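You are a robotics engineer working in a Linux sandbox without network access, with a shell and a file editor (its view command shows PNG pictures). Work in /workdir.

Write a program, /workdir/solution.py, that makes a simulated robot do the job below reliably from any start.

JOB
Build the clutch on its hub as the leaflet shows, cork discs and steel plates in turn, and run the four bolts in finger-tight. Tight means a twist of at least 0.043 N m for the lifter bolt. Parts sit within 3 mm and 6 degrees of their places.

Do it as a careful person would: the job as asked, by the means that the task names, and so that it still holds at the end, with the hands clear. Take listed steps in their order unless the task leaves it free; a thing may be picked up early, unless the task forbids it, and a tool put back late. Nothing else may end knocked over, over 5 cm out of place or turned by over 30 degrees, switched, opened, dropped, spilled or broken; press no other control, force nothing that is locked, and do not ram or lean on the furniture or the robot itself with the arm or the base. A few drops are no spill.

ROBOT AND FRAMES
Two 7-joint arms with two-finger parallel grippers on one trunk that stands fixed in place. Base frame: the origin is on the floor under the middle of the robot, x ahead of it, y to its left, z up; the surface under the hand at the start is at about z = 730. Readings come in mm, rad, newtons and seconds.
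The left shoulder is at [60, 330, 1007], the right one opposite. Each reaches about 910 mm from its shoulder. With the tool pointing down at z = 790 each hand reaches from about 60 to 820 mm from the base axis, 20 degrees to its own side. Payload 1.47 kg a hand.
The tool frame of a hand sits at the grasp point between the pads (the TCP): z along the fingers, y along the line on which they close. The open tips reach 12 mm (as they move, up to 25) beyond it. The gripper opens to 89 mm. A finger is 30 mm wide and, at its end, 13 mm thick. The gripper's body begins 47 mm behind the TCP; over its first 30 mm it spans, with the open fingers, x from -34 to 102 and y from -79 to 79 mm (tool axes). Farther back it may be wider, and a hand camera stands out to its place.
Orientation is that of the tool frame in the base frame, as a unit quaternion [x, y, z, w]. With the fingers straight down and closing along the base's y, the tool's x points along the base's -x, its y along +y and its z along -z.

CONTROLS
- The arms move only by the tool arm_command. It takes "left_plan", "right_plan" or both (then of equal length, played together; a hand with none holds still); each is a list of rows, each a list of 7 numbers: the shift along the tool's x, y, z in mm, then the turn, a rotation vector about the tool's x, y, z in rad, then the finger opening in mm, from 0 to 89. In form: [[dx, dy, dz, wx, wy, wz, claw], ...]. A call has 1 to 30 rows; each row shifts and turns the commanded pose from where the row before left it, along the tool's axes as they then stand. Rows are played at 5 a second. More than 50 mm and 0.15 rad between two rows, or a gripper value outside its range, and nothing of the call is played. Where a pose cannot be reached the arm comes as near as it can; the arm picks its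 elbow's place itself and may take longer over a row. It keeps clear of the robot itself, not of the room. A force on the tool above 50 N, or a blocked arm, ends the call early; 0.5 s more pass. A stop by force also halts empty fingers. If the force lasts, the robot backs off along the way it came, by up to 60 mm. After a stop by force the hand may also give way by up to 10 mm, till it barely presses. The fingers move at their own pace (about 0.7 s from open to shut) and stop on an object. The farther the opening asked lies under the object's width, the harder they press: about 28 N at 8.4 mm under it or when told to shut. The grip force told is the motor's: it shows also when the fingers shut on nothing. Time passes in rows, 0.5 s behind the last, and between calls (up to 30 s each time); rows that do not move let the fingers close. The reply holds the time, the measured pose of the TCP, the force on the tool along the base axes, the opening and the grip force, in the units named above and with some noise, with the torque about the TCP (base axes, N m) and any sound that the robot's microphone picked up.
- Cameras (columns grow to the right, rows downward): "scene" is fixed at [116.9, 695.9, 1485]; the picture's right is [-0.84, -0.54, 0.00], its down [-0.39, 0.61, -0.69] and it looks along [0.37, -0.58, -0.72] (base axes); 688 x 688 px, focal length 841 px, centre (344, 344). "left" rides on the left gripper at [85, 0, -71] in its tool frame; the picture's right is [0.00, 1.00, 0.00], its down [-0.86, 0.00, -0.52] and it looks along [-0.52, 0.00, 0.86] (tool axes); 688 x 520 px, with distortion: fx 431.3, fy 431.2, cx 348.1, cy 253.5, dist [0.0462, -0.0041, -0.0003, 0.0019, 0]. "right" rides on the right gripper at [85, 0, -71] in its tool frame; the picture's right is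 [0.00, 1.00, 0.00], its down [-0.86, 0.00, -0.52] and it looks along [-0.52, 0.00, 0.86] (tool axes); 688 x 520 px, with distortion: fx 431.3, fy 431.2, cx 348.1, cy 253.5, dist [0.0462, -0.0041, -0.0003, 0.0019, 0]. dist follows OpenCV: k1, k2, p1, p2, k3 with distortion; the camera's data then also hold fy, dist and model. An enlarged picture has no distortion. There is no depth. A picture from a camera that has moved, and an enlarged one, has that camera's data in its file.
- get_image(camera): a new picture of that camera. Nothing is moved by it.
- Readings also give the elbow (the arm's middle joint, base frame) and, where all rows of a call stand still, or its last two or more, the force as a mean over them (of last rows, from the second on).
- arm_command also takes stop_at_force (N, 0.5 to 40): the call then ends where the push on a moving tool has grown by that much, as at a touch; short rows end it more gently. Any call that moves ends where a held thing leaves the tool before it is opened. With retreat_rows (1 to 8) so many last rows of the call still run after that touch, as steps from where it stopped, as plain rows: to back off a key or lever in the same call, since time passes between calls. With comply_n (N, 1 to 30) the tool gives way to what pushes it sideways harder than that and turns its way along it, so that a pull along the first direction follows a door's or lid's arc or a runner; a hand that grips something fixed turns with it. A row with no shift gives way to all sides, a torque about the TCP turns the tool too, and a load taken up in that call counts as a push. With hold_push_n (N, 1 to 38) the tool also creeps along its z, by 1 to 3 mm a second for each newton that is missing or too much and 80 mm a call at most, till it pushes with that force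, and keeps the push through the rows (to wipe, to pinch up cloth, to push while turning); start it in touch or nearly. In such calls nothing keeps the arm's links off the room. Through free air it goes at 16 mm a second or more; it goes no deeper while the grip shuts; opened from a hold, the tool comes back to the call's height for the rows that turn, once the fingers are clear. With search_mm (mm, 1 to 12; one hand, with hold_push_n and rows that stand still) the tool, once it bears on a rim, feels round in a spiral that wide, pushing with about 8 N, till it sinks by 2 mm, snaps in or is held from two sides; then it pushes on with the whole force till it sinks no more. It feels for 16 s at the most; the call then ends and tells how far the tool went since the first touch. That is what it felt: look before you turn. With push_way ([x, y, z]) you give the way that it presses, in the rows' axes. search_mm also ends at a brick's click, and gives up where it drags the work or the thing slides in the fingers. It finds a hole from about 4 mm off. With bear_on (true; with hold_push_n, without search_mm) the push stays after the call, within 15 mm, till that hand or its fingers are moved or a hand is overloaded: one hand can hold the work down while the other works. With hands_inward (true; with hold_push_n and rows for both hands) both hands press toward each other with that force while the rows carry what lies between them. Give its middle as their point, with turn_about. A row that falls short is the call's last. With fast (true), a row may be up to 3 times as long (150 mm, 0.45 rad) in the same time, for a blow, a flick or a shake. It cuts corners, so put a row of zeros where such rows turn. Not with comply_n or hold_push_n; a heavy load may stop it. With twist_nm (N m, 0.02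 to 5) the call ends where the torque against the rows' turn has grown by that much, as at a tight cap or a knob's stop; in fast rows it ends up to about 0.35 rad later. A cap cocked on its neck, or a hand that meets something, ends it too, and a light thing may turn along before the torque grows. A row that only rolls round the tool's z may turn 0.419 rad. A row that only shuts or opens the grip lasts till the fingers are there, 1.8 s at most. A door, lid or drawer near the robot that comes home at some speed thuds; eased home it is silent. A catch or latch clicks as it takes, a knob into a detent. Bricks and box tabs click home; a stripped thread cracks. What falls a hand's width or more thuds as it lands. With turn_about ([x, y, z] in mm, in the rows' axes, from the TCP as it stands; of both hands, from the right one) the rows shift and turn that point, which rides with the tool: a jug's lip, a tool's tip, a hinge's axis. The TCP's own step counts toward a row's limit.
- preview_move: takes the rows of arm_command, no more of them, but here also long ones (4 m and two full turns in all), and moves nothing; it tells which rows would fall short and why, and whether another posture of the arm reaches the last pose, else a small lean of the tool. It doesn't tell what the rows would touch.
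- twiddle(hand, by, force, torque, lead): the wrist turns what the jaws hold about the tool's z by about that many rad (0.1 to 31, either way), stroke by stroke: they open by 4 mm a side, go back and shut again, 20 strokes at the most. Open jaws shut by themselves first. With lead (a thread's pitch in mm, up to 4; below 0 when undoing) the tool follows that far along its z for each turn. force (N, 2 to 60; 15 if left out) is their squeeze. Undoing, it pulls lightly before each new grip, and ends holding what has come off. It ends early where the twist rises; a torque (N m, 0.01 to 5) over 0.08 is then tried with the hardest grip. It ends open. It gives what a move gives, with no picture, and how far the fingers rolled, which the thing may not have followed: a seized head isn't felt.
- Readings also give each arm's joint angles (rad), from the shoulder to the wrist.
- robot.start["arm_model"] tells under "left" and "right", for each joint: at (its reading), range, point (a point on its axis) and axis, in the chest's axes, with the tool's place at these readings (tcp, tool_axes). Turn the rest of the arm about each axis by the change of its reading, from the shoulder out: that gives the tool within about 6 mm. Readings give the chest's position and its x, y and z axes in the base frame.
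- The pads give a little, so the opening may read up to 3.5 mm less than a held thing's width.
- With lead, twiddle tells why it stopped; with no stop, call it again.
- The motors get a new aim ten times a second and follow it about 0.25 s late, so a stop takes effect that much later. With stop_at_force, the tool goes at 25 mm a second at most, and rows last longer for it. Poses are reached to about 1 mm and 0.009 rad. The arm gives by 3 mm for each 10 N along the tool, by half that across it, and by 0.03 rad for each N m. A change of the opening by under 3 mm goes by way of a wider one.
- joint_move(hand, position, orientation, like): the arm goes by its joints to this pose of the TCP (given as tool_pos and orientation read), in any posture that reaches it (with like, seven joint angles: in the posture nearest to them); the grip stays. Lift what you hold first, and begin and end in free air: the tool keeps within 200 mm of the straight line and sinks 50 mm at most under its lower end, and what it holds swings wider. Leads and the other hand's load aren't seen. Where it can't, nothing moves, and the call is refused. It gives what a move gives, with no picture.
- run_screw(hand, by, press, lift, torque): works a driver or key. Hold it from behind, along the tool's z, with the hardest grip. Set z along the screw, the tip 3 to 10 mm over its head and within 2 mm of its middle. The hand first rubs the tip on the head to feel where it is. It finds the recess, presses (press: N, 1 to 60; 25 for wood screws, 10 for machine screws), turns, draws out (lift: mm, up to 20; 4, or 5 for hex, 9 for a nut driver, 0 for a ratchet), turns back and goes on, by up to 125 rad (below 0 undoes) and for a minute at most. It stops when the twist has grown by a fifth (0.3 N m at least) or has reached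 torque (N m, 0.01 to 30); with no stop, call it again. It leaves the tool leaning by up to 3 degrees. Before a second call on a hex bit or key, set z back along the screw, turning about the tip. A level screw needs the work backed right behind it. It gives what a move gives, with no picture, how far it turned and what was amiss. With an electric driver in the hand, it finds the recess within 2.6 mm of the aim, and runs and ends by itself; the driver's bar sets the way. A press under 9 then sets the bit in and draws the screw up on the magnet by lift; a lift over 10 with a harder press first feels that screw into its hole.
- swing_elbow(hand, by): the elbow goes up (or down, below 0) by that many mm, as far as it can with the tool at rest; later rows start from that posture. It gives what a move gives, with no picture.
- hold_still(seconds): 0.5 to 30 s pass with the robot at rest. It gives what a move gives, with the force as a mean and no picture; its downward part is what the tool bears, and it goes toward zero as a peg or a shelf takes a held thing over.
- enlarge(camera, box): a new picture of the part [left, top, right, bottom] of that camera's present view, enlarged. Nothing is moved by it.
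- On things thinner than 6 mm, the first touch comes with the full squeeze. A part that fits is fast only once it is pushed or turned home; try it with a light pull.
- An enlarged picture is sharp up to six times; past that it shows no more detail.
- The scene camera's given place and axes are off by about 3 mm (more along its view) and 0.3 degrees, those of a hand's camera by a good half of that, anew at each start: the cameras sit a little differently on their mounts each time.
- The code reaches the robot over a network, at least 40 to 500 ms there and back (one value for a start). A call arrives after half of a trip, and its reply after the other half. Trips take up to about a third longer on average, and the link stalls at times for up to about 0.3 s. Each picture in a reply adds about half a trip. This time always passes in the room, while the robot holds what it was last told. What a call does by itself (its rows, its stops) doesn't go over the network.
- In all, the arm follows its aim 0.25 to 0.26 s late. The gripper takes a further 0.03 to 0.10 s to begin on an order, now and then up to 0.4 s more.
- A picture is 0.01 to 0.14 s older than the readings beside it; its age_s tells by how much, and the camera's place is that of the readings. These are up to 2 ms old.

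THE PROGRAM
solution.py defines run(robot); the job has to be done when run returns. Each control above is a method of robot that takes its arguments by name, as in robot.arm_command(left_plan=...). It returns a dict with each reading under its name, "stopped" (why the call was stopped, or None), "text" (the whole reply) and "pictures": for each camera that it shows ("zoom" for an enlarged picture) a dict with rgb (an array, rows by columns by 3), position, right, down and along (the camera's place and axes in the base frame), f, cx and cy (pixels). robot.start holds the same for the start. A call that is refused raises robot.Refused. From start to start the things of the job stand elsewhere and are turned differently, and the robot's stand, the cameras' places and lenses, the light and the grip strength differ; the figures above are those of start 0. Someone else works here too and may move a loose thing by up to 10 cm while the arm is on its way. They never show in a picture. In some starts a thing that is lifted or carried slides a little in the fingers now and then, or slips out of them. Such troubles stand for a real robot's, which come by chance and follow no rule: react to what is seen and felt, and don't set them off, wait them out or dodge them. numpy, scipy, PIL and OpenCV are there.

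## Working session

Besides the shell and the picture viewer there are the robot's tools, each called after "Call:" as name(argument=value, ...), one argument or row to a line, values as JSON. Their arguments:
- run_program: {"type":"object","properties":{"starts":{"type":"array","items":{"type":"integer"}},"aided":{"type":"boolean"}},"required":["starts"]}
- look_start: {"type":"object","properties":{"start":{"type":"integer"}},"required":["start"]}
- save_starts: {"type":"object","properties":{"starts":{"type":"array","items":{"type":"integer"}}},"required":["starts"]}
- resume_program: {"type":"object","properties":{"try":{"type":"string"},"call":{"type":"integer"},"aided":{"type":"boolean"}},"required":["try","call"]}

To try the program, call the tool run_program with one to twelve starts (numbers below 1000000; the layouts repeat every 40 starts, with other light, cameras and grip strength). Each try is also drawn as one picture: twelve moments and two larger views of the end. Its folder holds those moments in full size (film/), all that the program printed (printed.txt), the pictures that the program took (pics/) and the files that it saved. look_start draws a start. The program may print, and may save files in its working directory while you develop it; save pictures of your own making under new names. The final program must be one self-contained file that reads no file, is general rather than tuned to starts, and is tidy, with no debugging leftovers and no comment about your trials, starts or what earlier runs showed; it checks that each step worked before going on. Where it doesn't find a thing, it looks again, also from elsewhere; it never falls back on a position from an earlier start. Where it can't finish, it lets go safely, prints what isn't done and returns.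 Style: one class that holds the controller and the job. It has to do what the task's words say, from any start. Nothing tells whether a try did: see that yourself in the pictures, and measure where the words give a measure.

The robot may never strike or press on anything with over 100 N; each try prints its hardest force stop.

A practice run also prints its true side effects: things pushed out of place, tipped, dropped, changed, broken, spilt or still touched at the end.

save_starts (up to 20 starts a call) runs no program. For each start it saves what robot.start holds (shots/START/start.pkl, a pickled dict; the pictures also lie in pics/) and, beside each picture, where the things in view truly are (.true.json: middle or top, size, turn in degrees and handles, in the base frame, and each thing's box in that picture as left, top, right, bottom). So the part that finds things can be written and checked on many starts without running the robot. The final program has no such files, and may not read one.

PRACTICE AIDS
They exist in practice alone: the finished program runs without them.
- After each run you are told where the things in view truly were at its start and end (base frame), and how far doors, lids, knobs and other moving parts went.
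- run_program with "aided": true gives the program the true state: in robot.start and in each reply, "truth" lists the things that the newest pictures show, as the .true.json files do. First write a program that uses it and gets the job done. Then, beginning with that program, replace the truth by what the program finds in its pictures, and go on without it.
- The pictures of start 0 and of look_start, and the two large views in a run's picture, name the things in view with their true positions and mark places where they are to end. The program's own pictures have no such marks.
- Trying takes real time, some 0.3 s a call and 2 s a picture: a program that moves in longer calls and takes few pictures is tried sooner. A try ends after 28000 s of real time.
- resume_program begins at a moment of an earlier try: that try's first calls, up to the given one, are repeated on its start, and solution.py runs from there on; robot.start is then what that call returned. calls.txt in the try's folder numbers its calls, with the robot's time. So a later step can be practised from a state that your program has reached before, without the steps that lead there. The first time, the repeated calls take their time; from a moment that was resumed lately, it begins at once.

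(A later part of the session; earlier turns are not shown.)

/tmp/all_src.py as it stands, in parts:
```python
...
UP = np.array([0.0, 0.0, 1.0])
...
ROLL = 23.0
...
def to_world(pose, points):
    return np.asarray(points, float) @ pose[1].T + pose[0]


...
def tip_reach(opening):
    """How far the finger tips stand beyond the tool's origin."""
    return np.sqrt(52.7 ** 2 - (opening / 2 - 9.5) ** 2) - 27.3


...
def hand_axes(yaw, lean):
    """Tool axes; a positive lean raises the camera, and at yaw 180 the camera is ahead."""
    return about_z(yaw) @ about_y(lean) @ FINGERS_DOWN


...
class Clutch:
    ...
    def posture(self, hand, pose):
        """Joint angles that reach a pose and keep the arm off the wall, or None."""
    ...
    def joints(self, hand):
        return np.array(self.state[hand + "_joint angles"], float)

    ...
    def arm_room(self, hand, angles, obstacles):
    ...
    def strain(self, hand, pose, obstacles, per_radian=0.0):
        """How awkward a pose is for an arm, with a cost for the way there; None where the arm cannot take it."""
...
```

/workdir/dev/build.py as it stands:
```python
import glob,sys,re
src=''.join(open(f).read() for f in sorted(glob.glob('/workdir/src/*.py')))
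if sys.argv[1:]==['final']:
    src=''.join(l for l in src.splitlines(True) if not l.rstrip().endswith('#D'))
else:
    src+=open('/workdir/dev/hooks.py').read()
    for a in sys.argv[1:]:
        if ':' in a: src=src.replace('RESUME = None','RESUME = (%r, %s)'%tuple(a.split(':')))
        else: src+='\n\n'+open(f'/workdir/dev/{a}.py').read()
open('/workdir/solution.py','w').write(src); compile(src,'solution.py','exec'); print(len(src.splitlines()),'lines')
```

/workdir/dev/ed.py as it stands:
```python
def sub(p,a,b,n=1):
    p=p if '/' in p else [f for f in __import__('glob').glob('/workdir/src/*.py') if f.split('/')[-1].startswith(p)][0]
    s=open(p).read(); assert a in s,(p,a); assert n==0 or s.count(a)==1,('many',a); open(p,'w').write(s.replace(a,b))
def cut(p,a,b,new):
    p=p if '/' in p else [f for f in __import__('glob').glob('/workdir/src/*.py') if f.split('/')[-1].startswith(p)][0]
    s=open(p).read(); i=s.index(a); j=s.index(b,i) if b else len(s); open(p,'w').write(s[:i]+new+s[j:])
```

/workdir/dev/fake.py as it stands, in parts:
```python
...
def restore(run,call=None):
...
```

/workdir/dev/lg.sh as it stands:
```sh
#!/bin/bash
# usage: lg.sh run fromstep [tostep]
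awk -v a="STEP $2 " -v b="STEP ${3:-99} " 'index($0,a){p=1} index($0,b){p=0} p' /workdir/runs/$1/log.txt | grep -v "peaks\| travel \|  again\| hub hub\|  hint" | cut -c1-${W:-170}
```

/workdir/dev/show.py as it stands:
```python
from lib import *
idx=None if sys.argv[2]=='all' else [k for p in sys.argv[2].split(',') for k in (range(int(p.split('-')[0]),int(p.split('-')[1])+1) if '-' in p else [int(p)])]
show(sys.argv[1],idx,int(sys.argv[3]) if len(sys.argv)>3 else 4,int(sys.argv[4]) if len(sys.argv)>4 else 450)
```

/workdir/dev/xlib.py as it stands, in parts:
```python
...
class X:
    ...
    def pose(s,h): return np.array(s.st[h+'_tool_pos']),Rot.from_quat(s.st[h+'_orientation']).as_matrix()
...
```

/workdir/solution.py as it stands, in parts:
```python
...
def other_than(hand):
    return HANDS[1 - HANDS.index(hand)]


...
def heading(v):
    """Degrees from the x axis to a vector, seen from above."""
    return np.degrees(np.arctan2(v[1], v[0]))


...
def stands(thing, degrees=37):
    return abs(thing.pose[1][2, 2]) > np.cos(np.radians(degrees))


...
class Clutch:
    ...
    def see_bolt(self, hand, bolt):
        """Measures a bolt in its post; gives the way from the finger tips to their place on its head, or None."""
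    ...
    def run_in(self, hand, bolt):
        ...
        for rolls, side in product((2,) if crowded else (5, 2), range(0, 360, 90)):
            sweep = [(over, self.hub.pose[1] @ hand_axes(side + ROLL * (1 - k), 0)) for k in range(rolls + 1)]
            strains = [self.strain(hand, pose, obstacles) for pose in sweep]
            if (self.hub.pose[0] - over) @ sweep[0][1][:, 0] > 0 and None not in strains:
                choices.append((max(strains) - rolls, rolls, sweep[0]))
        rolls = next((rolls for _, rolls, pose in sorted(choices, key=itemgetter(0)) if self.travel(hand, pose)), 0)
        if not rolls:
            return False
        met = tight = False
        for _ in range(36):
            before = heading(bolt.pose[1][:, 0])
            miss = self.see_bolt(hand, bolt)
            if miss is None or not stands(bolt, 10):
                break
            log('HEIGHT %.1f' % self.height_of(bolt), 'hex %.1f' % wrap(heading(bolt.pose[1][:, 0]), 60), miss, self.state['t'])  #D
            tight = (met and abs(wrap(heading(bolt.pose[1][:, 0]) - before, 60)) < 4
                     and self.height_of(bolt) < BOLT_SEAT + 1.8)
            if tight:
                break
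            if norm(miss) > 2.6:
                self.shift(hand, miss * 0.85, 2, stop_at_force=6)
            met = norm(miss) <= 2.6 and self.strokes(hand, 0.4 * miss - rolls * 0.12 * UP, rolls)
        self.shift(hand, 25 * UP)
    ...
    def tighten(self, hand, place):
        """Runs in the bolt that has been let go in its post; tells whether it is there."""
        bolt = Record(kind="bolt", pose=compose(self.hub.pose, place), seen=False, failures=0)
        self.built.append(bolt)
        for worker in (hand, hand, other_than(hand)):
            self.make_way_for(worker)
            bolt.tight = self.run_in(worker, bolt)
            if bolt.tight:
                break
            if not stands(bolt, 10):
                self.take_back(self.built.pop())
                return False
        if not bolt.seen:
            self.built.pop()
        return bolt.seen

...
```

```bash
cd /workdir/dev; timeout 120 python3 show.py 073_start232 170,177,178,179 2 620; W=170 ./lg.sh 073_start232 8 | grep -v "load sc\|peaks\|  hint\|  again\|HEIGHT\|  bolt\|  miss" | head -70
```

```text
[364/179] STEP 8 spring 579.1 cpu 154 wall 1032 {'joint_move': 93.5, 'arm_command': 157.7, 'enlarge': 274.6, 'hold_still': 52.8}
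[365/179] inspect right [ 502.38 -218.2   741.56] 250.0 (90, 75, 62)
[370/184] grip right spring cost 1.0 room 5.7 final at [ 503.33 -217.04  745.67] tilt 0 below 7.0 width 16.0 clash -9.0 z [ 0.07  0.25 -0.97]
[375/186]   close in [ 0.68 -0.42 -0.2 ] depth 7.2 of 7.0 aside 0.8 push 0.3
[376/186]   shut 15.8 19.7 [0.2, -0.2, 0.0]
[378/187] turns [(15.2, 60.1), (15.2, 60.1), (15.3, 60.1), (15.3, 60.1)]
[378/187] carry right [ 545.11 -113.39  862.9 ]
[386/190]   sank 13.6 of 13.5 [-0.1, -0.1, 0.2]
[391/191] RESULT spring [ 545.57 -111.52  787.32] tilt 2.9 yaw -30.0 sc 0.68 [15.44 14.28 47.78] for [14.85 14.85 46.  ] hub 0.58
[391/191] STEP 9 spring 608.2 cpu 158 wall 1078 {'joint_move': 97.2, 'arm_command': 177.5, 'enlarge': 291.2, 'hold_still': 52.8}
[392/191] inspect right [ 656.35 -178.47  747.67] 250.0 (90, 75, 62)
[398/197] grip right spring cost 0.1 room 13.4 final at [ 656.69 -178.44  751.37] tilt 0 below 7.0 width 16.0 clash -6.9 z [ 0.43 -0.25 -0.87]
[404/199]   close in [-0.55 -1.39  0.05] depth 6.9 of 7.0 aside 1.5 push 0.3
[405/199]   shut 16.0 20.3 [0.6, -1.1, -0.1]
[407/200] turns [(15.2, 60.1), (15.3, 60.1), (15.5, 60.1), (15.7, 60.1)]
[407/200] carry right [ 512.99 -138.67  864.59]
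[413/202]   sank 13.6 of 13.5 [-0.8, 0.1, 0.0]
[418/203] RESULT spring [ 516.36 -138.48  788.15] tilt 2.1 yaw -135.1 sc 0.69 [-14.39 -14.57  49.34] for [-14.85 -14.85  46.  ] hub 0.48
[418/203] MISFIT [0.54 3.34 2.24 0.  ]
[419/203] inspect right [ 515.   -139.85  730.  ] 330 (90, 75, 62)
[426/209] inspect right [ 515.3  -140.16  798.17] 250.0 (90, 75, 62)
[432/215] grip right spring cost 5.0 room 0.9 final at [ 515.76 -140.85  801.85] tilt 1 below 7.0 width 16.0 clash -65.2 z [ 0.26  0.   -0.97]
[437/217]   close in [-0.12 -0.25 -0.44] depth 7.4 of 7.0 aside 0.3 push -1.3
[438/217]   shut 15.9 20.5 [-1.2, 1.7, -0.7]
[440/218] turns [(15.2, 60.1), (15.3, 60.1), (15.5, 60.1), (15.6, 61.1)]
[440/218] carry right [ 510.42 -138.17  862.5 ]
[444/219]   sank 13.3 of 13.5 [-0.4, 0.2, 0.7]
[449/220] RESULT spring [ 515.63 -140.33  782.4 ] tilt 0.6 yaw -0.2 sc 0.75 [-14.55 -15.19  44.25] for [-14.85 -14.85  46.  ] hub 0.54
[449/220] STEP 10 spring 671.4 cpu 169 wall 1187 {'joint_move': 108.4, 'arm_command': 215.5, 'enlarge': 335.0, 'hold_still': 52.8}
[450/220] inspect right [759.21  -9.51 743.53] 250.0 (90, 75, 62)
[453/223] grip right spring cost 0.0 room 30.9 final at [759.3  -10.35 749.45] tilt 1 below 7.0 width 16.0 clash -13.0 z [ 0.35  0.35 -0.87]
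[459/225]   close in [ 0.57 -0.1   0.19] depth 6.8 of 7.0 aside 0.5 push 0.8
[460/225]   shut 16.1 19.0 [0.8, -0.4, 0.4]
[462/226] turns [(15.5, 60.1), (15.7, 60.1), (15.8, 60.1), (16.0, 60.1)]
[462/226] carry right [ 514.89 -112.03  865.63]
[468/228]   sank 14.6 of 13.5 [0.3, 0.0, -0.1]
[473/229] RESULT spring [ 516.18 -110.18  785.03] tilt 1.9 yaw -60.0 sc 0.69 [-13.94  14.19  46.28] for [-14.85  14.85  46.  ] hub 0.53
[473/229] STEP 11 spring 701.7 cpu 172 wall 1230 {'joint_move': 113.3, 'arm_command': 235.5, 'enlarge': 348.6, 'hold_still': 52.8}
[474/229] inspect right [ 512.78 -185.86  751.56] 250.0 (90, 75, 62)
[479/234] grip right spring cost 4.2 room 4.6 final at [ 513.2  -185.97  754.45] tilt 2 below 4.5 width 16.0 clash -6.3 z [ 0.04  0.17 -0.98]
[482/234] RISE right [ 12.  14.   2. 132.  19.  30. 103.]
[488/236]   close in [ 0.43 -0.48  0.56] depth 3.9 of 4.5 aside 0.5 push -0.6
[489/236]   shut 16.0 17.9 [0.0, -0.6, 0.6]
[493/237] turns [(15.2, 60.1), (15.3, 60.1), (15.3, 60.1), (15.4, 60.1)]
[493/237] carry right [ 548.35 -153.44  861.14]
[505/242]   sank 12.8 of 13.5 [0.1, -0.1, -1.0]
[510/243] RESULT spring [ 544.91 -140.08  782.19] tilt 0.3 yaw -0.1 sc 0.75 [ 14.71 -15.38  43.69] for [ 14.85 -14.85  46.  ] hub 0.50
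[510/243] STEP 12 star 743.9 cpu 179 wall 1302 {'joint_move': 124.7, 'arm_command': 266.4, 'enlarge': 370.5, 'hold_still': 52.8}
[511/243] inspect right [ 767.2  -266.79  732.27] 250.0 (90, 75, 62)
[516/247] SIDE star [ 767.81 -267.79  729.19] tilt 0.2 yaw -31.3 sc 0.82
[516/247] grip right star cost 2.6 room 7.6 final at [ 767.8  -267.78  731.69] tilt 0 below 2.6 width 46.4 clash -0.3 z [ 0. -0. -1.]
[522/249]   close in [ 0.95 -0.25  0.72] depth 1.9 of 2.6 aside 0.3 push 1.3
[523/249]   shut 46.6 19.3 [-0.8, 0.2, 0.6]
[525/250] turns [(21.3, 68.6), (22.6, 70.1), (23.6, 69.6)]
[525/250] carry right [ 529.14 -124.79  849.79]
[539/256]   sank 5.8 of 5.0 [1.9, -0.8, 0.2]
[544/257] RESULT star [ 529.21 -124.37  806.53] tilt 0.4 yaw 179.9 sc 0.81 [-0.76 -0.02 67.27] for [ 0.   0.  68.2] hub 0.63
[544/257] STEP 13 bolt 785.4 cpu 182 wall 1355 {'joint_move': 133.1, 'arm_command': 287.4, 'enlarge': 389.7, 'hold_still': 52.8}
[545/257] inspect right [ 622.58 -234.38  739.1 ] 250.0 (90, 75, 62)
[548/260] grip right bolt cost 0.0 room 33.6 final at [ 622.77 -233.95  747.79] tilt 0 below 3.5 width 10.5 clash -14.3 z [ 0.19  0.18 -0.96]
[553/262]   close in [-0.37  0.73  0.62] depth 2.9 of 3.5 aside 0.8 push 1.7
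[554/262]   shut 10.2 23.5 [-0.9, 0.4, -0.3]
[556/263] turns [(19.6, 68.1), (19.7, 68.1), (19.7, 68.1), (19.7, 68.1)]
[556/263] carry right [ 547.14 -107.19  873.12]
[564/266]   sank 7.9 of 8.5 [0.8, -1.0, -0.1]
[604/284] arm_command STOP stopped in row 21 (right hand): the torque grew by the amount asked
[608/285] arm_command STOP stopped in row 13 (right hand): the torque grew by the amount asked
[612/286] STEP 14 bolt 1061.9 cpu 190 wall 1719 {'joint_move': 137.6, 'arm_command': 595.7, 'enlarge': 432.8, 'hold_still': 52.8}
[614/286] inspect right [587.27 -73.25 748.17] 250.0 (90, 75, 62)
[617/289] grip right bolt cost 1.0 room 4.9 final at [588.36 -72.53 755.32] tilt 0 below 3.5 width 10.5 clash -21.6 z [ 0. -0. -1.]
```

View /workdir/view/a.png

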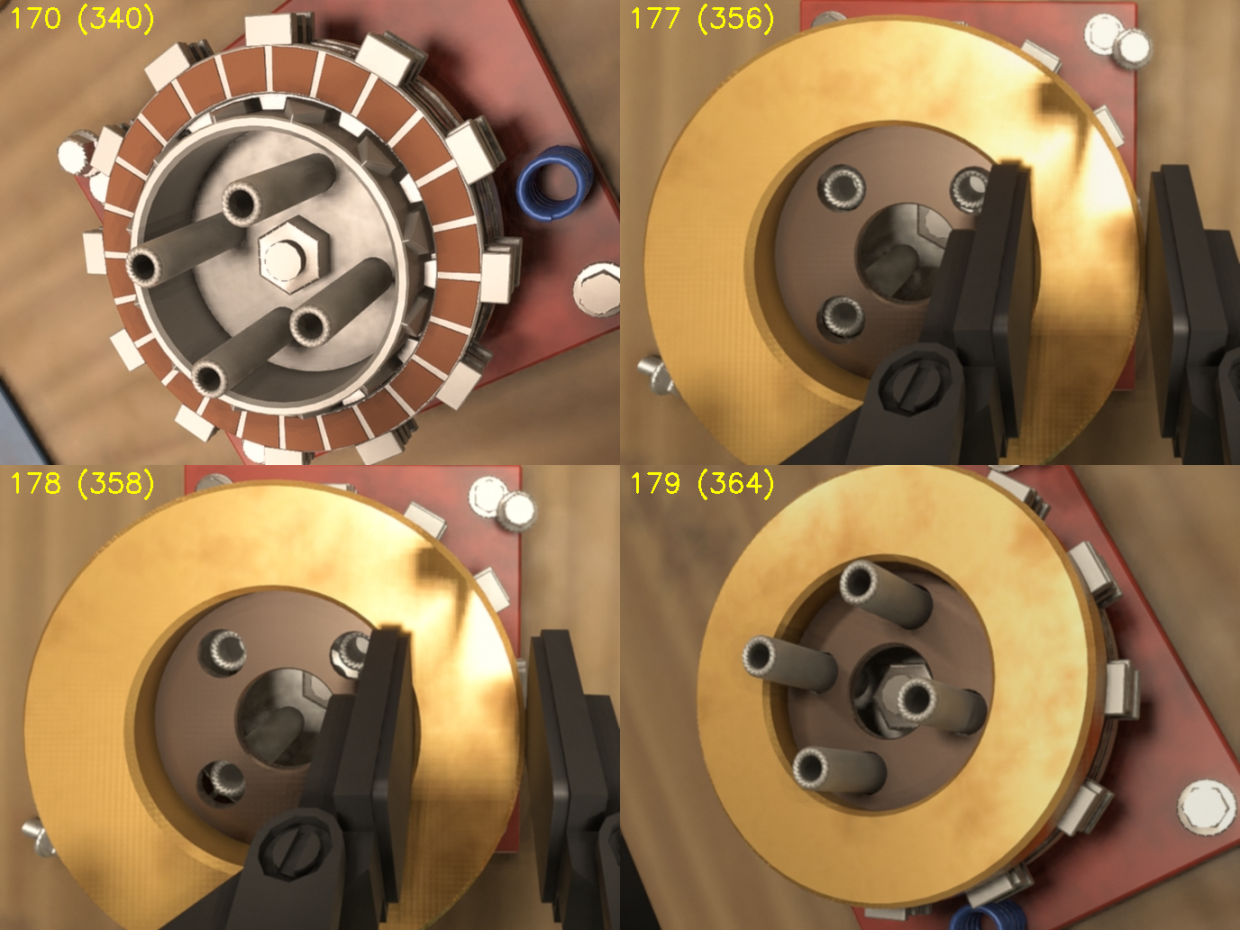

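```bash
cd /workdir/dev; timeout 120 python3 show.py 073_start232 209,229,231,235,236,243,257,287,290 3 460; W=170 ./lg.sh 073_start232 14 | grep -v "load sc\|peaks\|  hint\|  again\|HEIGHT\|  bolt\|  miss" | head -50
```

```text
[612/286] STEP 14 bolt 1061.9 cpu 190 wall 1719 {'joint_move': 137.6, 'arm_command': 595.7, 'enlarge': 432.8, 'hold_still': 52.8}
[614/286] inspect right [587.27 -73.25 748.17] 250.0 (90, 75, 62)
[617/289] grip right bolt cost 1.0 room 4.9 final at [588.36 -72.53 755.32] tilt 0 below 3.5 width 10.5 clash -21.6 z [ 0. -0. -1.]
[623/291]   close in [ 0.66 -0.19  0.51] depth 3.0 of 3.5 aside 0.6 push 0.0
[624/291]   shut 10.0 22.8 [0.2, 0.1, -0.7]
[626/292] turns [(19.7, 68.1), (19.7, 68.1), (19.7, 68.1), (19.7, 68.1)]
[626/292] carry right [ 515.62 -138.91  869.79]
[634/295] arm_command STOP stopped in row 8 (right hand): touch
[634/295]   sank 9.2 of 8.5 [0.6, 1.5, -2.3]
[664/308] arm_command STOP stopped in row 5 (right hand): the torque grew by the amount asked
[668/309] STEP 15 bolt 1233.5 cpu 201 wall 2002 {'joint_move': 142.3, 'arm_command': 827.4, 'enlarge': 468.8, 'hold_still': 52.8}
[670/309] inspect left [777.62 129.35 739.61] 250.0 (90, 75, 62)
[672/311] grip left bolt cost 1.0 room 7.8 final at [776.8 128.2 747.1] tilt 0 below 3.5 width 10.5 clash -13.6 z [ 0.26  0.   -0.96]
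[677/313]   close in [ 0.07 -0.6   0.27] depth 3.2 of 3.5 aside 0.6 push -0.5
[678/313]   shut 10.4 22.7 [1.1, 0.2, 0.8]
[680/314] turns [(19.8, 68.1), (19.8, 68.1), (19.8, 68.1), (19.8, 68.1)]
[680/314] carry left [ 518.67 -111.21  872.05]
[681/314] arm_command STOP stopped in row 14 (left hand): the held thing left the tool
[681/314] SOUND thud
[681/314] LOST bolt [639.63   1.49 843.9 ] rel [109.59 126.1  105.9 ]
[685/314] inspect left [639.63   1.49 730.  ] 330 (90, 75, 62)
[690/319] NEW bolt [722.8   99.76 753.42] tilt 179.8 yaw -160.4 sc 0.71
[691/319] inspect left [722.79  99.79 743.22] 250.0 (90, 75, 62)
[694/322] grip left bolt cost 8.2 room 35.7 TRANSFER at [721.41  98.52 749.37] tilt 180 below 5.0 width 5.8 clash -1.0 z [ 0. -0. -1.]
[700/324]   close in [0.73 0.45 0.64] depth 4.4 of 5.0 aside 0.6 push 0.9
[701/324]   shut 5.0 21.6 [0.1, -0.3, 0.1]
[703/325] carry left [633.06 170.01 778.  ]
[705/325] arm_command STOP stopped in row 14 (left hand): touch
[705/325] PARKED bolt [628.59 161.   738.13] tilt 72.0 yaw 137.4 sc 0.00 z [-0.41 -0.71 -0.57] True
[710/325] inspect left [623.66 152.65 741.28] 250.0 (90, 75, 62)
[712/327] NEW bolt [632.06 166.34 736.01] tilt 71.1 yaw -100.8 sc 0.79
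[715/327] inspect right [ 420.37 -188.53  734.75] 250.0 (90, 75, 62)
[717/329] grip right bolt cost 8.0 room 11.4 TRANSFER at [ 422.92 -189.09  736.26] tilt 71 below 5.0 width 13.5 clash -1.2 z [-0. -0. -1.]
[723/331]   close in [-0.78 -0.84  0.54] depth 4.5 of 5.0 aside 0.9 push -0.8
[724/331]   shut 13.5 19.4 [0.1, -0.1, -0.1]
[726/332] carry right [ 482.33 -397.13  778.37]
[728/332] arm_command STOP stopped in row 8 (right hand): touch
[728/332] PARKED bolt [ 476.08 -408.67  744.39] tilt 72.0 yaw 19.3 sc 0.00 z [-0.01 -0.03 -1.  ] True
[732/332] inspect right [ 480.94 -400.28  747.54] 250.0 (90, 75, 62)
[735/335] NEW bolt [ 475.98 -406.94  743.19] tilt 104.8 yaw -79.6 sc 0.79
[738/337] inspect right [ 481.53 -398.79  740.59] 250.0 (90, 75, 62)
[740/339] grip right bolt cost 10.1 room 27.2 TRANSFER at [ 483.92 -395.61  740.91] tilt 105 below 5.0 width 13.5 clash -0.2 z [-0.19 -0.28 -0.94]
[746/341]   close in [ 0.25 -1.98 -0.84] depth 5.8 of 5.0 aside 1.3 push 0.4
[747/341]   shut 13.6 19.5 [0.5, -1.4, 0.2]
[749/342] carry right [ 496.1  -345.31  778.92]
[751/342] arm_command STOP stopped in row 13 (right hand): touch
[751/342] PARKED bolt [ 495.57 -344.87  736.98] tilt 72.0 yaw 50.7 sc 0.00 z [-0.    0.2  -0.98] True
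[756/342] inspect right [ 495.75 -335.17  740.13] 250.0 (90, 75, 62)
[759/345] NEW bolt [ 497.84 -345.91  736.33] tilt 70.8 yaw 49.2 sc 0.85
[760/345] inspect right [ 498.06 -336.28  739.69] 250.0 (90, 75, 62)
```

View /workdir/view/a.png

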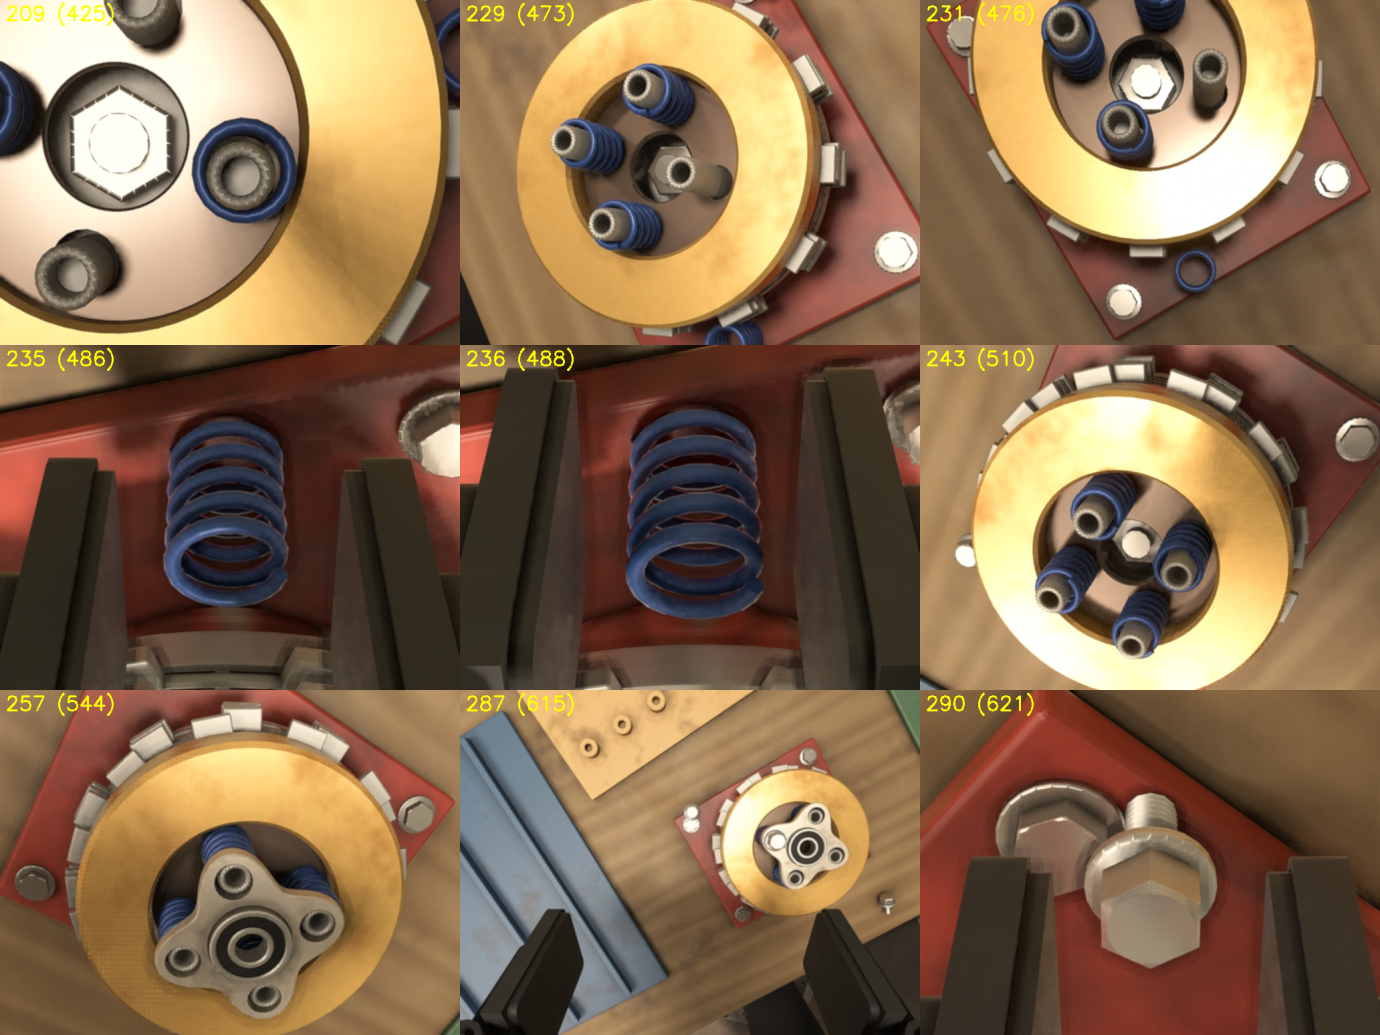

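```bash
cd /workdir/dev; grep -n "SURFACES =" -B22 -A6 ../src/c_fit.py | head -70; timeout 200 python3 -u - <<'EOF'
from fake import *
c=restore('073_start224',642)
print(len(c.built), c.aim['right'][0], c.aim['left'][0], np.degrees(c.joints('right')).round())
bolt=[b for b in c.built if b.kind=='bolt']
pos=to_world(c.hub.pose,(14.85,14.85,68))
hand='right'
obstacles, over = c.obstacles(hand), pos + (tip_reach(10) + 26) * UP
for rolls, side in product((5,2), range(0,360,90)):
    sweep = [(over, c.hub.pose[1] @ hand_axes(side + ROLL * (1 - k), 0)) for k in range(rolls + 1)]
    st=[c.strain(hand,p,obstacles) for p in sweep]
    print(rolls,side,round((c.hub.pose[0] - over) @ sweep[0][1][:, 0],1),[None if s is None else round(float(s),1) for s in st])
    if rolls==2:
        for p in sweep:
            q=c.posture(hand,p); print('    ',None if q is None else (np.round(q,2), round(c.arm_room(hand,q,obstacles),1)))
EOF
```

```text
14 [445.25  -8.51 881.59] [ 550.  470. 1250.] [ 37.  12.   4. 117.  -3.  51.  13.]
5 0 19.5 [None, 0.8, 0.4, 0.0, 0.0, 0.0]
5 90 7.9 [0.3, 0.7, None, None, None, 0.8]
5 180 -19.5 [0.0, 0.0, 0.0, 0.0, 0.3, 0.7]
5 270 -7.9 [0.0, 0.0, 0.0, 0.0, 0.0, 0.0]
2 0 19.5 [None, 0.8, 0.4]
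     (array([ 0.69,  0.24,  0.  ,  2.07, -0.  ,  0.83, -2.85]), np.float64(117.0))
     (array([ 0.69,  0.24,  0.  ,  2.07, -0.  ,  0.83, -2.45]), np.float64(117.0))
     (array([ 0.69,  0.24,  0.  ,  2.07, -0.  ,  0.83, -2.05]), np.float64(117.0))
2 90 7.9 [0.3, 0.7, None]
     (array([ 0.69,  0.24,  0.  ,  2.07, -0.  ,  0.83,  1.86]), np.float64(117.0))
     (array([ 0.69,  0.24,  0.  ,  2.07, -0.  ,  0.83,  2.26]), np.float64(117.0))
     (array([ 0.69,  0.24,  0.  ,  2.07, -0.  ,  0.83,  2.67]), np.float64(117.0))
2 180 -19.5 [0.0, 0.0, 0.0]
     (array([ 0.69,  0.24,  0.  ,  2.07, -0.  ,  0.83,  0.29]), np.float64(117.0))
     (array([ 0.69,  0.24,  0.  ,  2.07, -0.  ,  0.83,  0.69]), np.float64(117.0))
     (array([ 0.69,  0.24,  0.  ,  2.07, -0.  ,  0.83,  1.09]), np.float64(117.0))
2 270 -7.9 [0.0, 0.0, 0.0]
     (array([ 0.69,  0.24,  0.  ,  2.07, -0.  ,  0.83, -1.28]), np.float64(117.0))
     (array([ 0.69,  0.24,  0.  ,  2.07, -0.  ,  0.83, -0.88]), np.float64(117.0))
     (array([ 0.69,  0.24,  0.  ,  2.07, -0.  ,  0.83, -0.48]), np.float64(117.0))
```

```bash
cd /workdir/dev; grep -n "SURFACES" ../src/[a-e]*.py | head; grep -n "def surface" -A22 ../src/*.py | cut -d- -f3- | head -50; sed -n 1,117p ../src/d_hand.py | head -60; sed -n 474,494p ../runs/073_start232/calls.txt
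```

```text
../src/e_room.py:18:SURFACES = {kind: surface(model) for kind, model in SHAPES.items()}
../src/e_room.py:23:    return to_world(thing.pose, SURFACES[thing.kind])
../src/e_room.py:6:def surface(model):
    """Points spread over a shape, a few mm apart."""
    points = [model.edges[:, :3]]
    for x, y, inner, outer, bottom, top in model.tubes:
        for radius in np.linspace(inner, outer, int((outer - inner) / 6) + 2):
            levels = int((top - bottom) / 6) + 2 if radius in (inner, outer) else 2
            ring = circle(radius, max(6, int(radius * 1.8)), (x, y))[0]
            points += [ring + z * UP for z in np.linspace(bottom, top, levels)]
    points = np.vstack(points)
    return points[np.unique(np.rint(points / [2, 2, 1]), axis=0, return_index=True)[1]]


SURFACES = {kind: surface(model) for kind, model in SHAPES.items()}
BASE_PLATE = np.mgrid[-56:57:4, -66:67:4, -3:-2].reshape(3, -1).T


def skin(thing):
    return to_world(thing.pose, SURFACES[thing.kind])


def middle(thing):
    return to_world(thing.pose, UP * SHAPES[thing.kind].height / 2)



# ------------------------------------------------------------- hand and arm

CAMERA_WAY = unit([-0.5175, 0, 0.8557])
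MOUNT = (np.array([85.0, 0, -71]), np.array([[0, 1, 0], np.cross(CAMERA_WAY, [0, 1, 0]), CAMERA_WAY]).T)
FRAME = np.array([688, 520])
LENS_FOCAL, LENS_CENTRE = 431.3, np.array([348.1, 253.5])
WIDE_OPEN = 89.0


def tip_reach(opening):
    """How far the finger tips stand beyond the tool's origin."""
    return np.sqrt(52.7 ** 2 - (opening / 2 - 9.5) ** 2) - 27.3


def hand_boxes(opening, shut=None):
    """Boxes (low corner, high corner) that the hand fills as it shuts; in its tool frame, fingers first."""
    shut = opening if shut is None else shut
    half, tip = opening / 2, max(tip_reach(opening), tip_reach(shut))
    finger = [((-15.5, shut / 2, tip - 57), (15.5, half + 9.5, tip)),
              ((-15.5, shut / 2, tip - 57), (15.5, half + 12.8, tip - 4)),
              ((-16, half, -95), (16, 44 + 0.82 * half, tip - 35 - half / 2))]
    mirrored = [((x0, -y1, z0), (x1, -y0, z1)) for (x0, y0, z0), (x1, y1, z1) in finger]
    body = [((-38, -52, -160), (38, 52, -46)), ((30, -16, -102), (109, 16, -60)),
            ((-58, -25, -122), (-30, 25, -80)), ((-48, -48, -290), (48, 48, -160))]
    return np.array([box for pair in zip(finger, mirrored) for box in pair] + body, float)


def box_corners(boxes):
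    return np.stack([boxes[..., corner, [0, 1, 2]] for corner in product((0, 1), repeat=3)], -2)


def finger_outline(opening):
    """Places and tangents of the fingers' outline as the hand camera sees it."""
    half, tip = opening / 2, tip_reach(opening)
    rows = []
    for side in (-1, 1):
        rows += [(x, side * half, tip - 1.2, 1, 0, 0) for x in np.arange(-10, 10.1, 1.5)]
        rows += [(-15, side * half, tip - z, 0, 0, 1) for z in np.arange(6, 26, 1.5)]
        rows += [(16, side * (half + 6.8), tip - z, 0, 0, 1) for z in np.arange(5, 17, 1.5)]
        rows += [(15.03, side * (half + y), tip - 1.38, 0, 1, 0) for y in np.arange(3, 6.1, 0.4)]
    rows = np.array(rows)
    return rows[:, :3], rows[:, 3:]


def mount_from_fingers(views, opening):
    """The pose of a hand camera in its tool frame that puts the fingers where these views show them."""
    points, tangents = finger_outline(opening)
    shift = np.zeros(3)
    for search in (2.5, 0.5, 0):
        found = []
        for view in views:
            view.pose = (MOUNT[0] + shift, MOUNT[1])
            seen = in_sight(view, points)
            pixels, normals, slopes = edge_frames(view, points[seen], tangents[seen], 0)
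            found.append((view, pixels, normals, -slopes[:, :3]))
        slopes = np.vstack([item[3] for item in found])
        if search:
            reach = 9 * search * norm(slopes).max() / 3
474 704.0 s joint_move
475 704.1 s enlarge
476 704.3 s enlarge
477 704.7 s enlarge
478 704.9 s enlarge
479 705.2 s enlarge
480 708.5 s arm_command
481 713.1 s joint_move
482 714.2 s joint_move
483 715.6 s arm_command
484 716.5 s joint_move
485 717.6 s joint_move
486 717.7 s enlarge
487 719.8 s arm_command
488 719.9 s enlarge
489 721.3 s arm_command
490 722.1 s arm_command
491 723.1 s arm_command
492 725.0 s arm_command
493 725.1 s enlarge
494 728.6 s arm_command
```

```bash
cd /workdir/dev; timeout 60 python3 -u - <<'EOF'
from ed import *
sub('p_handle','''        met = tight = False
        for _ in range(36):
            before = heading(bolt.pose[1][:, 0])
            miss = self.see_bolt(hand, bolt)
            if miss is None or not stands(bolt, 10):
                break
''','''        met, tight, unseen = False, False, 0
        for _ in range(36):
            before = heading(bolt.pose[1][:, 0])
            miss = self.see_bolt(hand, bolt)
            unseen = unseen + 1 if miss is None else 0
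            if unseen > 2 or not stands(bolt, 10):
                break
            if unseen:
                continue
''')
sub('q_job','''        for worker in (hand, hand, other_than(hand)):
''','''        for worker in (hand, other_than(hand)) * 2:
''')
EOF
cd /workdir; python3 dev/build.py final; awk 'length>120' solution.py | wc -l; python3 -m pyflakes solution.py 2>&1 | head; grep -n "#" solution.py | grep -v "^[0-9]*: *# ---" | head -20; grep -n "log(\|print(\|open(\|truth\|pickle\|_time" solution.py; grep -c "^class " solution.py; cat src/m_core.py
```

```text
2347 lines
0
python3.13: No module named pyflakes
120:# A shape has its origin under its middle and z along its axis. It is a set of
121:# edge points (place, tangent, normal of the wall, +1 for an upper edge or -1
122:# for a lower one, 1 if the edge looks the same at any turn about z) and a set
123:# of tubes (x, y, inner radius, outer radius, bottom, top) that hide edges.
668:# Obstacles are rows of x, y, z and a radius.
921:# The bench is mapped on a grid. A tint is the logarithm of red and of blue against green.
928:# How a loose part may lie: its tilt, the step between the headings to try and the doubt in its tilt, in degrees.
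289:        view.blurred[blur] = np.log(smooth + 25)
952:def footprint(points, margin):
967:    colour = np.log(np.exp(image) - 19)
983:    return footprint(on_level(plan.view, project(plan.view, points), plan.z), margin)
1522:            unseen &= ~footprint(hints[0], 8)
1900:        free = self.area & ~footprint(np.vstack([skin(thing) for thing in [self.hub, *self.loose]]), 6)
2343:        print(f"Not done: {undone}." if undone else "The clutch is built and its four bolts are finger-tight.")
1


# ------------------------------------------------------------------ the job

class Clutch:
    """Drives the robot and builds the clutch."""

    def __init__(self, robot):
        self.robot = robot
        self.state = dict(robot.start)
        self.arms = {hand: self.read_arm(hand) for hand in HANDS}
        self.aim = {hand: self.measured(hand) for hand in HANDS}
        self.claw = {hand: self.opening(hand) for hand in HANDS}
        self.mount = {hand: MOUNT for hand in HANDS}
        self.bench_edge = -487.0
        self.leaflet = np.zeros((0, 4))
        self.bench = np.zeros(GRID.shape[:2], np.uint8)
        self.area = self.bench > 0
        self.ground = np.full(GRID.shape[:2], TABLE)
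        self.tried, self.setbacks = [], []
        self.hub, self.sightings = None, []
        self.loose, self.built = [], []
        self.load = dict.fromkeys(HANDS)

    # -------------------------------------------------------------- readings

    def read_arm(self, hand):
        model = self.state["arm_model"][hand]
        chest, points = np.array(self.state["chest position"], float), np.array(model["point"], float)
        return Record(chest=chest, points=points, axes=unit(model["axis"]), at=np.array(model["at"]),
                      limits=np.array(model["range"]), shoulder=chest + points[0],
                      tool=(np.array(model["tcp"]), np.array(model["tool_axes"]).T),
                      side=1 if hand == "right" else -1)

    def call(self, control, **arguments):
        reply = getattr(self.robot, control)(**arguments)
        self.state.update(reply)
        return reply

    def measured(self, hand):
        return (np.array(self.state[hand + "_tool_pos"], float),
                Rotation.from_quat(self.state[hand + "_orientation"]).as_matrix())

    def opening(self, hand):
        return float(np.clip(self.state[hand + "_opening"], 0, WIDE_OPEN))

    def tool(self, hand):
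        """Best guess of the tool's pose: the reading and the aim each err by about as much."""
        change = change_between(self.aim[hand], self.measured(hand))
        return moved(self.aim[hand], change * (0.55 if norm(change[:3]) < 3 else 1))

    # ---------------------------------------------------------------- motion

    def play(self, hand, rows, **options):
        """Plays rows; tells whether they ran to their end."""
        rows = [[float(value) for value in row] for row in rows]
        reply = self.call("arm_command", **{hand + "_plan": rows}, **options)
        for row in rows:
            self.aim[hand] = compose(self.aim[hand], (row[:3], turn(row[3:6])))
        gave_way = "hold_push_n" in options or "comply_n" in options
        if reply["stopped"] or gave_way or norm(self.aim[hand][0] - self.measured(hand)[0]) > 8:
            self.aim[hand] = self.measured(hand)
        return not reply["stopped"]

    def follow(self, hand, poses, **options):
        """Moves the tool through poses, a row for each."""
        steps = [compose(inverse(a), b) for a, b in zip([self.aim[hand], *poses], poses)]
        rows = [[*shift, *turn_of(axes), self.claw[hand]] for shift, axes in steps]
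        return all(self.play(hand, rows[k:k + 30], **options) for k in range(0, len(rows), 30))

    def slide(self, hand, pose, step=20.0, **options):
        """Moves the tool along a straight line, so many mm a row."""
        return self.follow(hand, poses_between(self.aim[hand], pose, step)[1:], **options)

    def shift(self, hand, offset, step=20.0, **options):
        return self.slide(hand, (self.aim[hand][0] + offset, self.aim[hand][1]), step, **options)

    def set_claw(self, hand, opening, rows=1):
        self.claw[hand] = float(np.clip(opening, 0, WIDE_OPEN))
        self.play(hand, [[0, 0, 0, 0, 0, 0, self.claw[hand]]] * rows)

    def press(self, hand, force, way=-UP, rows=5, **options):
        """Creeps on along a way until the tool pushes with a force."""
        self.play(hand, [[0, 0, 0, 0, 0, 0, self.claw[hand]]] * rows, hold_push_n=force,
                  push_way=(way @ self.aim[hand][1]).tolist(), **options)

    def posture(self, hand, pose):
        """Joint angles that reach a pose and keep the arm off the wall, or None."""
        for lean in (0, 25, 50, 80):
            angles = arm_angles(self.arms[hand], pose, lean)
            if angles is None or hand == "left":
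                return angles
            if forearm_edge(*arm_chain(self.arms[hand], angles)[:2]) > self.bench_edge:
                return angles
        return None

    def swing_to(self, hand, pose, angles, splits=3):
        """A move by the joints, split up if it is refused; tells whether it got there."""
        try:
            reply = self.call("joint_move", hand=hand, position=pose[0].tolist(), like=angles.tolist(),
                              orientation=Rotation.from_matrix(pose[1]).as_quat().tolist())
        except self.robot.Refused as refusal:
            log('REFUSED', refusal)  #D
            between = 0.6 * self.joints(hand) + 0.4 * angles
            return (splits > 0 and self.swing_to(hand, arm_chain(self.arms[hand], between)[2], between, splits - 1)
                    and self.swing_to(hand, pose, angles, splits - 1))
        arrived = not reply["stopped"] and norm(self.measured(hand)[0] - pose[0]) < 6
        self.aim[hand] = pose if arrived else self.measured(hand)
        return arrived

    # -------------------------------------------------------------- pictures

    def picture(self, hand, box=(0, 0, *FRAME)):
        reply = self.call("enlarge", camera=hand, box=[int(side) for side in box])
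        view = make_view(reply["pictures"]["zoom"])
        view.hand, view.tool = hand, self.tool(hand)
        view.pose = compose(view.tool, self.mount[hand])
        return view

    def look(self, hand, points=None, margin=8.0):
        """A picture, enlarged to these points and a margin in mm, with the fingers masked out."""
        box = (0, 0, *FRAME)
        if points is not None:
            local = to_local(compose(self.tool(hand), self.mount[hand]), np.atleast_2d(points))
            depth = np.maximum(local[:, 2:], 30)
            pixels, pad = LENS_CENTRE + LENS_FOCAL * local[:, :2] / depth, LENS_FOCAL * margin / depth
            low, high = (np.clip(corner, 0, FRAME) for corner in ((pixels - pad).min(0), (pixels + pad).max(0)))
            size = FRAME * min(1, max(*((high - low) / FRAME), 0.17))
            corner = np.clip((low + high - size) / 2, 0, FRAME - size)
            box = (*corner, *(corner + size))
        view = self.picture(hand, box)
        for block in hand_boxes(self.opening(hand))[:6]:
            corners = project(view, to_world(view.tool, box_corners(block + [[-0.5], [0.5]])))
            cv2.fillConvexPoly(view.free, cv2.convexHull(np.rint(corners).astype(np.int32)), 0)
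        return view

    def calibrate(self, hand):
        """Finds where the camera really sits on its hand, from the open fingers in its picture."""
        views = [self.picture(hand, (left, 248, left + 360, 520)) for left in (0, 328)]
        self.mount[hand] = mount_from_fingers(views, WIDE_OPEN - 0.1)
```

```bash
cd /workdir; ls -d runs/*_start{5,45,85,125,165,205} 2>/dev/null; for r in $(ls -d runs/*_start{5,45,85,125,165,205} 2>/dev/null); do echo $r; tail -1 $r/calls.txt; grep STEP $r/log.txt | tail -2 | cut -c1-160; tail -2 $r/printed.txt | cut -c1-250; ls -l --time-style=full-iso $r | head -8; done; python3 - <<'EOF'
import ast,builtins
src=open('/workdir/solution.py').read(); t=ast.parse(src)
defined={n.name for n in ast.walk(t) if isinstance(n,(ast.FunctionDef,ast.ClassDef))}
used={n.id for n in ast.walk(t) if isinstance(n,ast.Name) and isinstance(n.ctx,ast.Load)}|{n.attr for n in ast.walk(t) if isinstance(n,ast.Attribute)}
stored={n.id for n in ast.walk(t) if isinstance(n,ast.Name) and isinstance(n.ctx,ast.Store)}|{a.arg for n in ast.walk(t) if isinstance(n,ast.arguments) for a in n.args+n.kwonlyargs+[x for x in (n.vararg,n.kwarg) if x]}
imports={(a.asname or a.name) for n in ast.walk(t) if isinstance(n,(ast.Import,ast.ImportFrom)) for a in n.names}
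names={n.id for n in ast.walk(t) if isinstance(n,ast.Name) and isinstance(n.ctx,ast.Load)}
print('unused defs',defined-used); print('unused imports',imports-used); print('undefined',names-stored-defined-imports-set(dir(builtins)))
top={n.id for s in t.body if isinstance(s,ast.Assign) for n in ast.walk(s) if isinstance(n,ast.Name) and isinstance(n.ctx,ast.Store)}
print('unused consts',top-names)
EOF
```

```text
runs/058_start45
runs/058_start45
297 676.6 s joint_move
[130/96] STEP 1 steel 314.9 cpu 216
[251/140] STEP 2 cork 601.5 cpu 347
The clutch is built and its four bolts are finger-tight.
total 31300
-rw-r--r-- 1 agent agent     6275 1970-01-01 00:00:00.000000000 +0000 calls.txt
drwxr-xr-x 2 agent agent     4096 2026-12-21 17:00:13.129637272 +0000 film
-rw-r--r-- 1 agent agent  1136869 1970-01-01 00:00:00.000000000 +0000 film.png
-rw-r--r-- 1 agent agent    27823 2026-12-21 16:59:49.669636463 +0000 log.txt
drwxr-xr-x 2 agent agent    12288 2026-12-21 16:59:48.414276843 +0000 pics
-rw-r--r-- 1 agent agent       57 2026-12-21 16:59:52.041636545 +0000 printed.txt
-rw-r--r-- 1 agent agent   104347 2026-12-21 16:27:32.145185862 +0000 solution.py
unused defs {'__init__'}
unused imports set()
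undefined {'refusal'}
unused consts set()
```

```bash
cd /workdir; ls shots/5 shots/5/pics 2>/dev/null; python3 - <<'EOF'
import json,glob
seen=set()
for f in sorted(glob.glob('/workdir/shots/5/**/*.true.json',recursive=True)):
    d=json.load(open(f))
    for t in (d if isinstance(d,list) else d.get('things',d)):
        s=str({k:t[k] for k in t if k in('name','middle','top','turn','size')})
        if s not in seen and ('steel' in s or 'hub' in s): seen.add(s); print(s)
EOF
grep "LOOSE steel\|LOOSE.*steel\|^.*hub hub" runs/058_start45/log.txt | head -6 | cut -c1-170; cd dev; W=150 ./lg.sh 058_start45 1 | grep -v "load sc\|peaks\|  hint\|  again\|  miss" | head -40
```

```text
shots/5:
pics
start.pkl

shots/5/pics:
000_left.json
000_left.png
000_left.true.json
000_right.json
000_right.png
000_right.true.json
000_scene.json
000_scene.png
000_scene.true.json
{'name': 'steel clutch plate', 'size': [102.0, 102.0, 2.0]}
[11/6] hub hub [429.63 -75.22 738.83] tilt 0.1 yaw -0.0 sc 0.76
[14/8]   hub hub [429.91 -75.9  739.04] tilt 0.1 yaw 0.0 sc 0.73
[23/16]   hub hub [430.92 -75.02 739.34] tilt 0.1 yaw 0.1 sc 0.68
[49/38]   hub hub [430.09 -73.64 738.31] tilt 0.1 yaw -0.1 sc 0.71
[59/47]   hub hub [430.66 -74.52 740.3 ] tilt 0.1 yaw 0.0 sc 0.63
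[91/75]   hub hub [429.19 -73.81 739.62] tilt 0.1 yaw 0.1 sc 0.55
[130/96] STEP 1 steel 314.9 cpu 216
[131/96] inspect right [ 328.59 -239.58  736.12] 250.0 (90, 75, 62)
[134/99] grip left steel cost 2.8 room 22.6 at [ 358.94 -271.36  742.02] below 4.0 width 13.800000000000004 rough 0.19 z [ 0.17  0.   -0.99] of 44
[136/99] RISE left [-20. -15.  -0. 127.  -0.  68. -20.]
[137/99] NO TRAVEL left [ 352.85 -271.38  777.85] [ 0.17  0.   -0.99] [-0.7  -0.7  -0.12]
[138/99] inspect right [ 328.22 -240.    736.83] 250.0 (90, 75, 62)
[140/101] grip left steel cost 2.7 room 19.0 at [ 317.46 -196.96  735.11] below 4.0 width 13.800000000000004 rough 0.18 z [ 0.17  0.   -0.99] of 44
[147/103]   close in [-0.74 -0.92  1.96] depth 1.9 of 4.0 aside 0.8 push 3.9
[151/103] inspect right [ 614.32 -454.13  737.52] 250.0 (90, 75, 62)
[154/106] grip right steel cost 3.3 room 17.1 at [ 631.52 -413.98  734.83] below 4.0 width 13.800000000000004 rough 0.22 z [-0.16 -0.01 -0.99] of 28
[159/108]   close in [1.   0.53 2.1 ] depth 1.8 of 4.0 aside 0.7 push 2.3
[163/108] inspect right [ 328.92 -239.61  737.69] 250.0 (90, 75, 62)
[166/111] grip left steel cost 3.3 room 23.3 at [ 369.89 -228.85  743.8 ] below 4.0 width 13.800000000000004 rough 0.22 z [ 0.17  0.   -0.99] of 44
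[168/111] RISE left [-21. -15.   1. 127.   0.  68. -21.]
[169/111] NO TRAVEL left [ 363.85 -228.97  779.63] [ 0.17  0.   -0.99] [ 0.25 -0.97  0.04]
[170/111] inspect right [ 613.39 -453.93  737.78] 250.0 (90, 75, 62)
[173/114] grip right steel cost 5.4 room 13.7 at [ 648.77 -428.12  732.4 ] below 3.0 width 13.800000000000004 rough 0.15 z [-0.16 -0.01 -0.99] of 28
[178/116]   close in [ 1.02 -0.23  3.58] depth -0.7 of 3.0 aside 0.2 push 4.3
[182/116] inspect right [ 327.69 -239.89  736.66] 250.0 (90, 75, 62)
[185/119] grip left steel cost 3.2 room 9.0 at [ 285.91 -250.52  729.36] below 4.0 width 13.800000000000004 rough 0.21 z [ 0.16  0.01 -0.99] of 44
[193/121]   close in [-0.21 -0.26  2.67] depth 1.3 of 4.0 aside 0.2 push 5.3
[194/121]   shut 14.0 19.1 [1.6, 1.3, 5.3]
[195/121] arm_command STOP stopped in row 5 (left hand): the held thing left the tool
[200/121] inspect right [ 613.39 -452.78  738.57] 250.0 (90, 75, 62)
[203/124] grip right steel cost 5.5 room 23.8 at [ 573.67 -436.81  743.91] below 4.0 width 13.800000000000004 rough 0.36 z [-0.16 -0.01 -0.99] of 28
[209/126]   close in [1.86 0.13 4.31] depth -0.6 of 4.0 aside 1.1 push 6.1
[212/126] inspect right [ 328.27 -239.79  737.29] 250.0 (90, 75, 62)
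[214/128] grip left steel cost 3.5 room 21.5 at [ 364.58 -253.44  742.63] below 4.0 width 13.800000000000004 rough 0.23 z [ 0.18  0.   -0.98] of 41
[216/128] RISE left [-19. -16.  -1. 127.  -0.  68. -21.]
[217/128] NO TRAVEL left [ 358.18 -253.53  778.4 ] [ 0.18  0.   -0.98] [-0.25 -0.97 -0.05]
[218/128] inspect right [ 613.13 -453.44  737.78] 250.0 (90, 75, 62)
[221/131] grip right steel cost 6.7 room 23.4 at [ 587.74 -418.97  741.29] below 4.0 width 13.800000000000004 rough 0.45 z [-0.16 -0.01 -0.99] of 27
[226/132] arm_command STOP stopped in row 5 (right hand): touch
[228/133]   close in [ 1.5  -0.43  6.53] depth -2.7 of 4.0 aside 0.8 push 4.1
[231/133] inspect right [ 322.5  -242.15  735.14] 250.0 (90, 75, 62)
[233/135] grip left steel cost 4.0 room 21.3 at [ 353.42 -211.68  741.32] below 4.0 width 13.800000000000004 rough 0.27 z [ 0.17  0.   -0.98] of 43
[240/137]   close in [0.69 0.25 0.78] depth 3.4 of 4.0 aside 0.8 push 2.5
[241/137]   shut 14.1 16.3 [-1.3, 0.5, 2.4]
[243/138] turns [(23.5, 55.3), (23.9, 55.3), (25.0, 55.3), (25.1, 55.3)]
[243/138] carry left [430.73 -30.45 830.37]
```

Call:
look_start(
  start=5,
)

```text
t: 0.0
left_tool_pos: [414.0, 207.6, 1066.7]
left_orientation: [0.001, 1.0, 0.0, 0.0]
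left_force: [0.0, 0.0, 0.7]
left_torque: [-0.01, 0.01, -0.01]
left_opening: 88.8
left_finger_force: 0.2
left_joint angles: [0.658, -0.368, -0.265, 2.105, -0.096, 1.395, -2.716]
left_elbow: [17.8, 378.3, 1299.7]
right_tool_pos: [363.4, -142.5, 1101.3]
right_orientation: [-0.001, 1.0, 0.0, -0.001]
right_force: [-0.3, 0.4, 0.5]
right_torque: [0.02, -0.02, -0.02]
right_opening: 88.7
right_finger_force: 0.1
right_joint angles: [1.011, -0.435, -0.351, 2.046, -0.145, 1.508, -2.443]
right_elbow: [39.2, -410.1, 1293.3]
chest position: [-1.0, -0.0, 1006.6]
chest axes: [[1.0, 0.0004, 0.0], [-0.0004, 1.0, 0.0], [0.0, 0.0, 1.0]]
pictures: runs/074_start5/pics/000_scene.png, runs/074_start5/pics/000_right.png, runs/074_start5/pics/000_left.png
```

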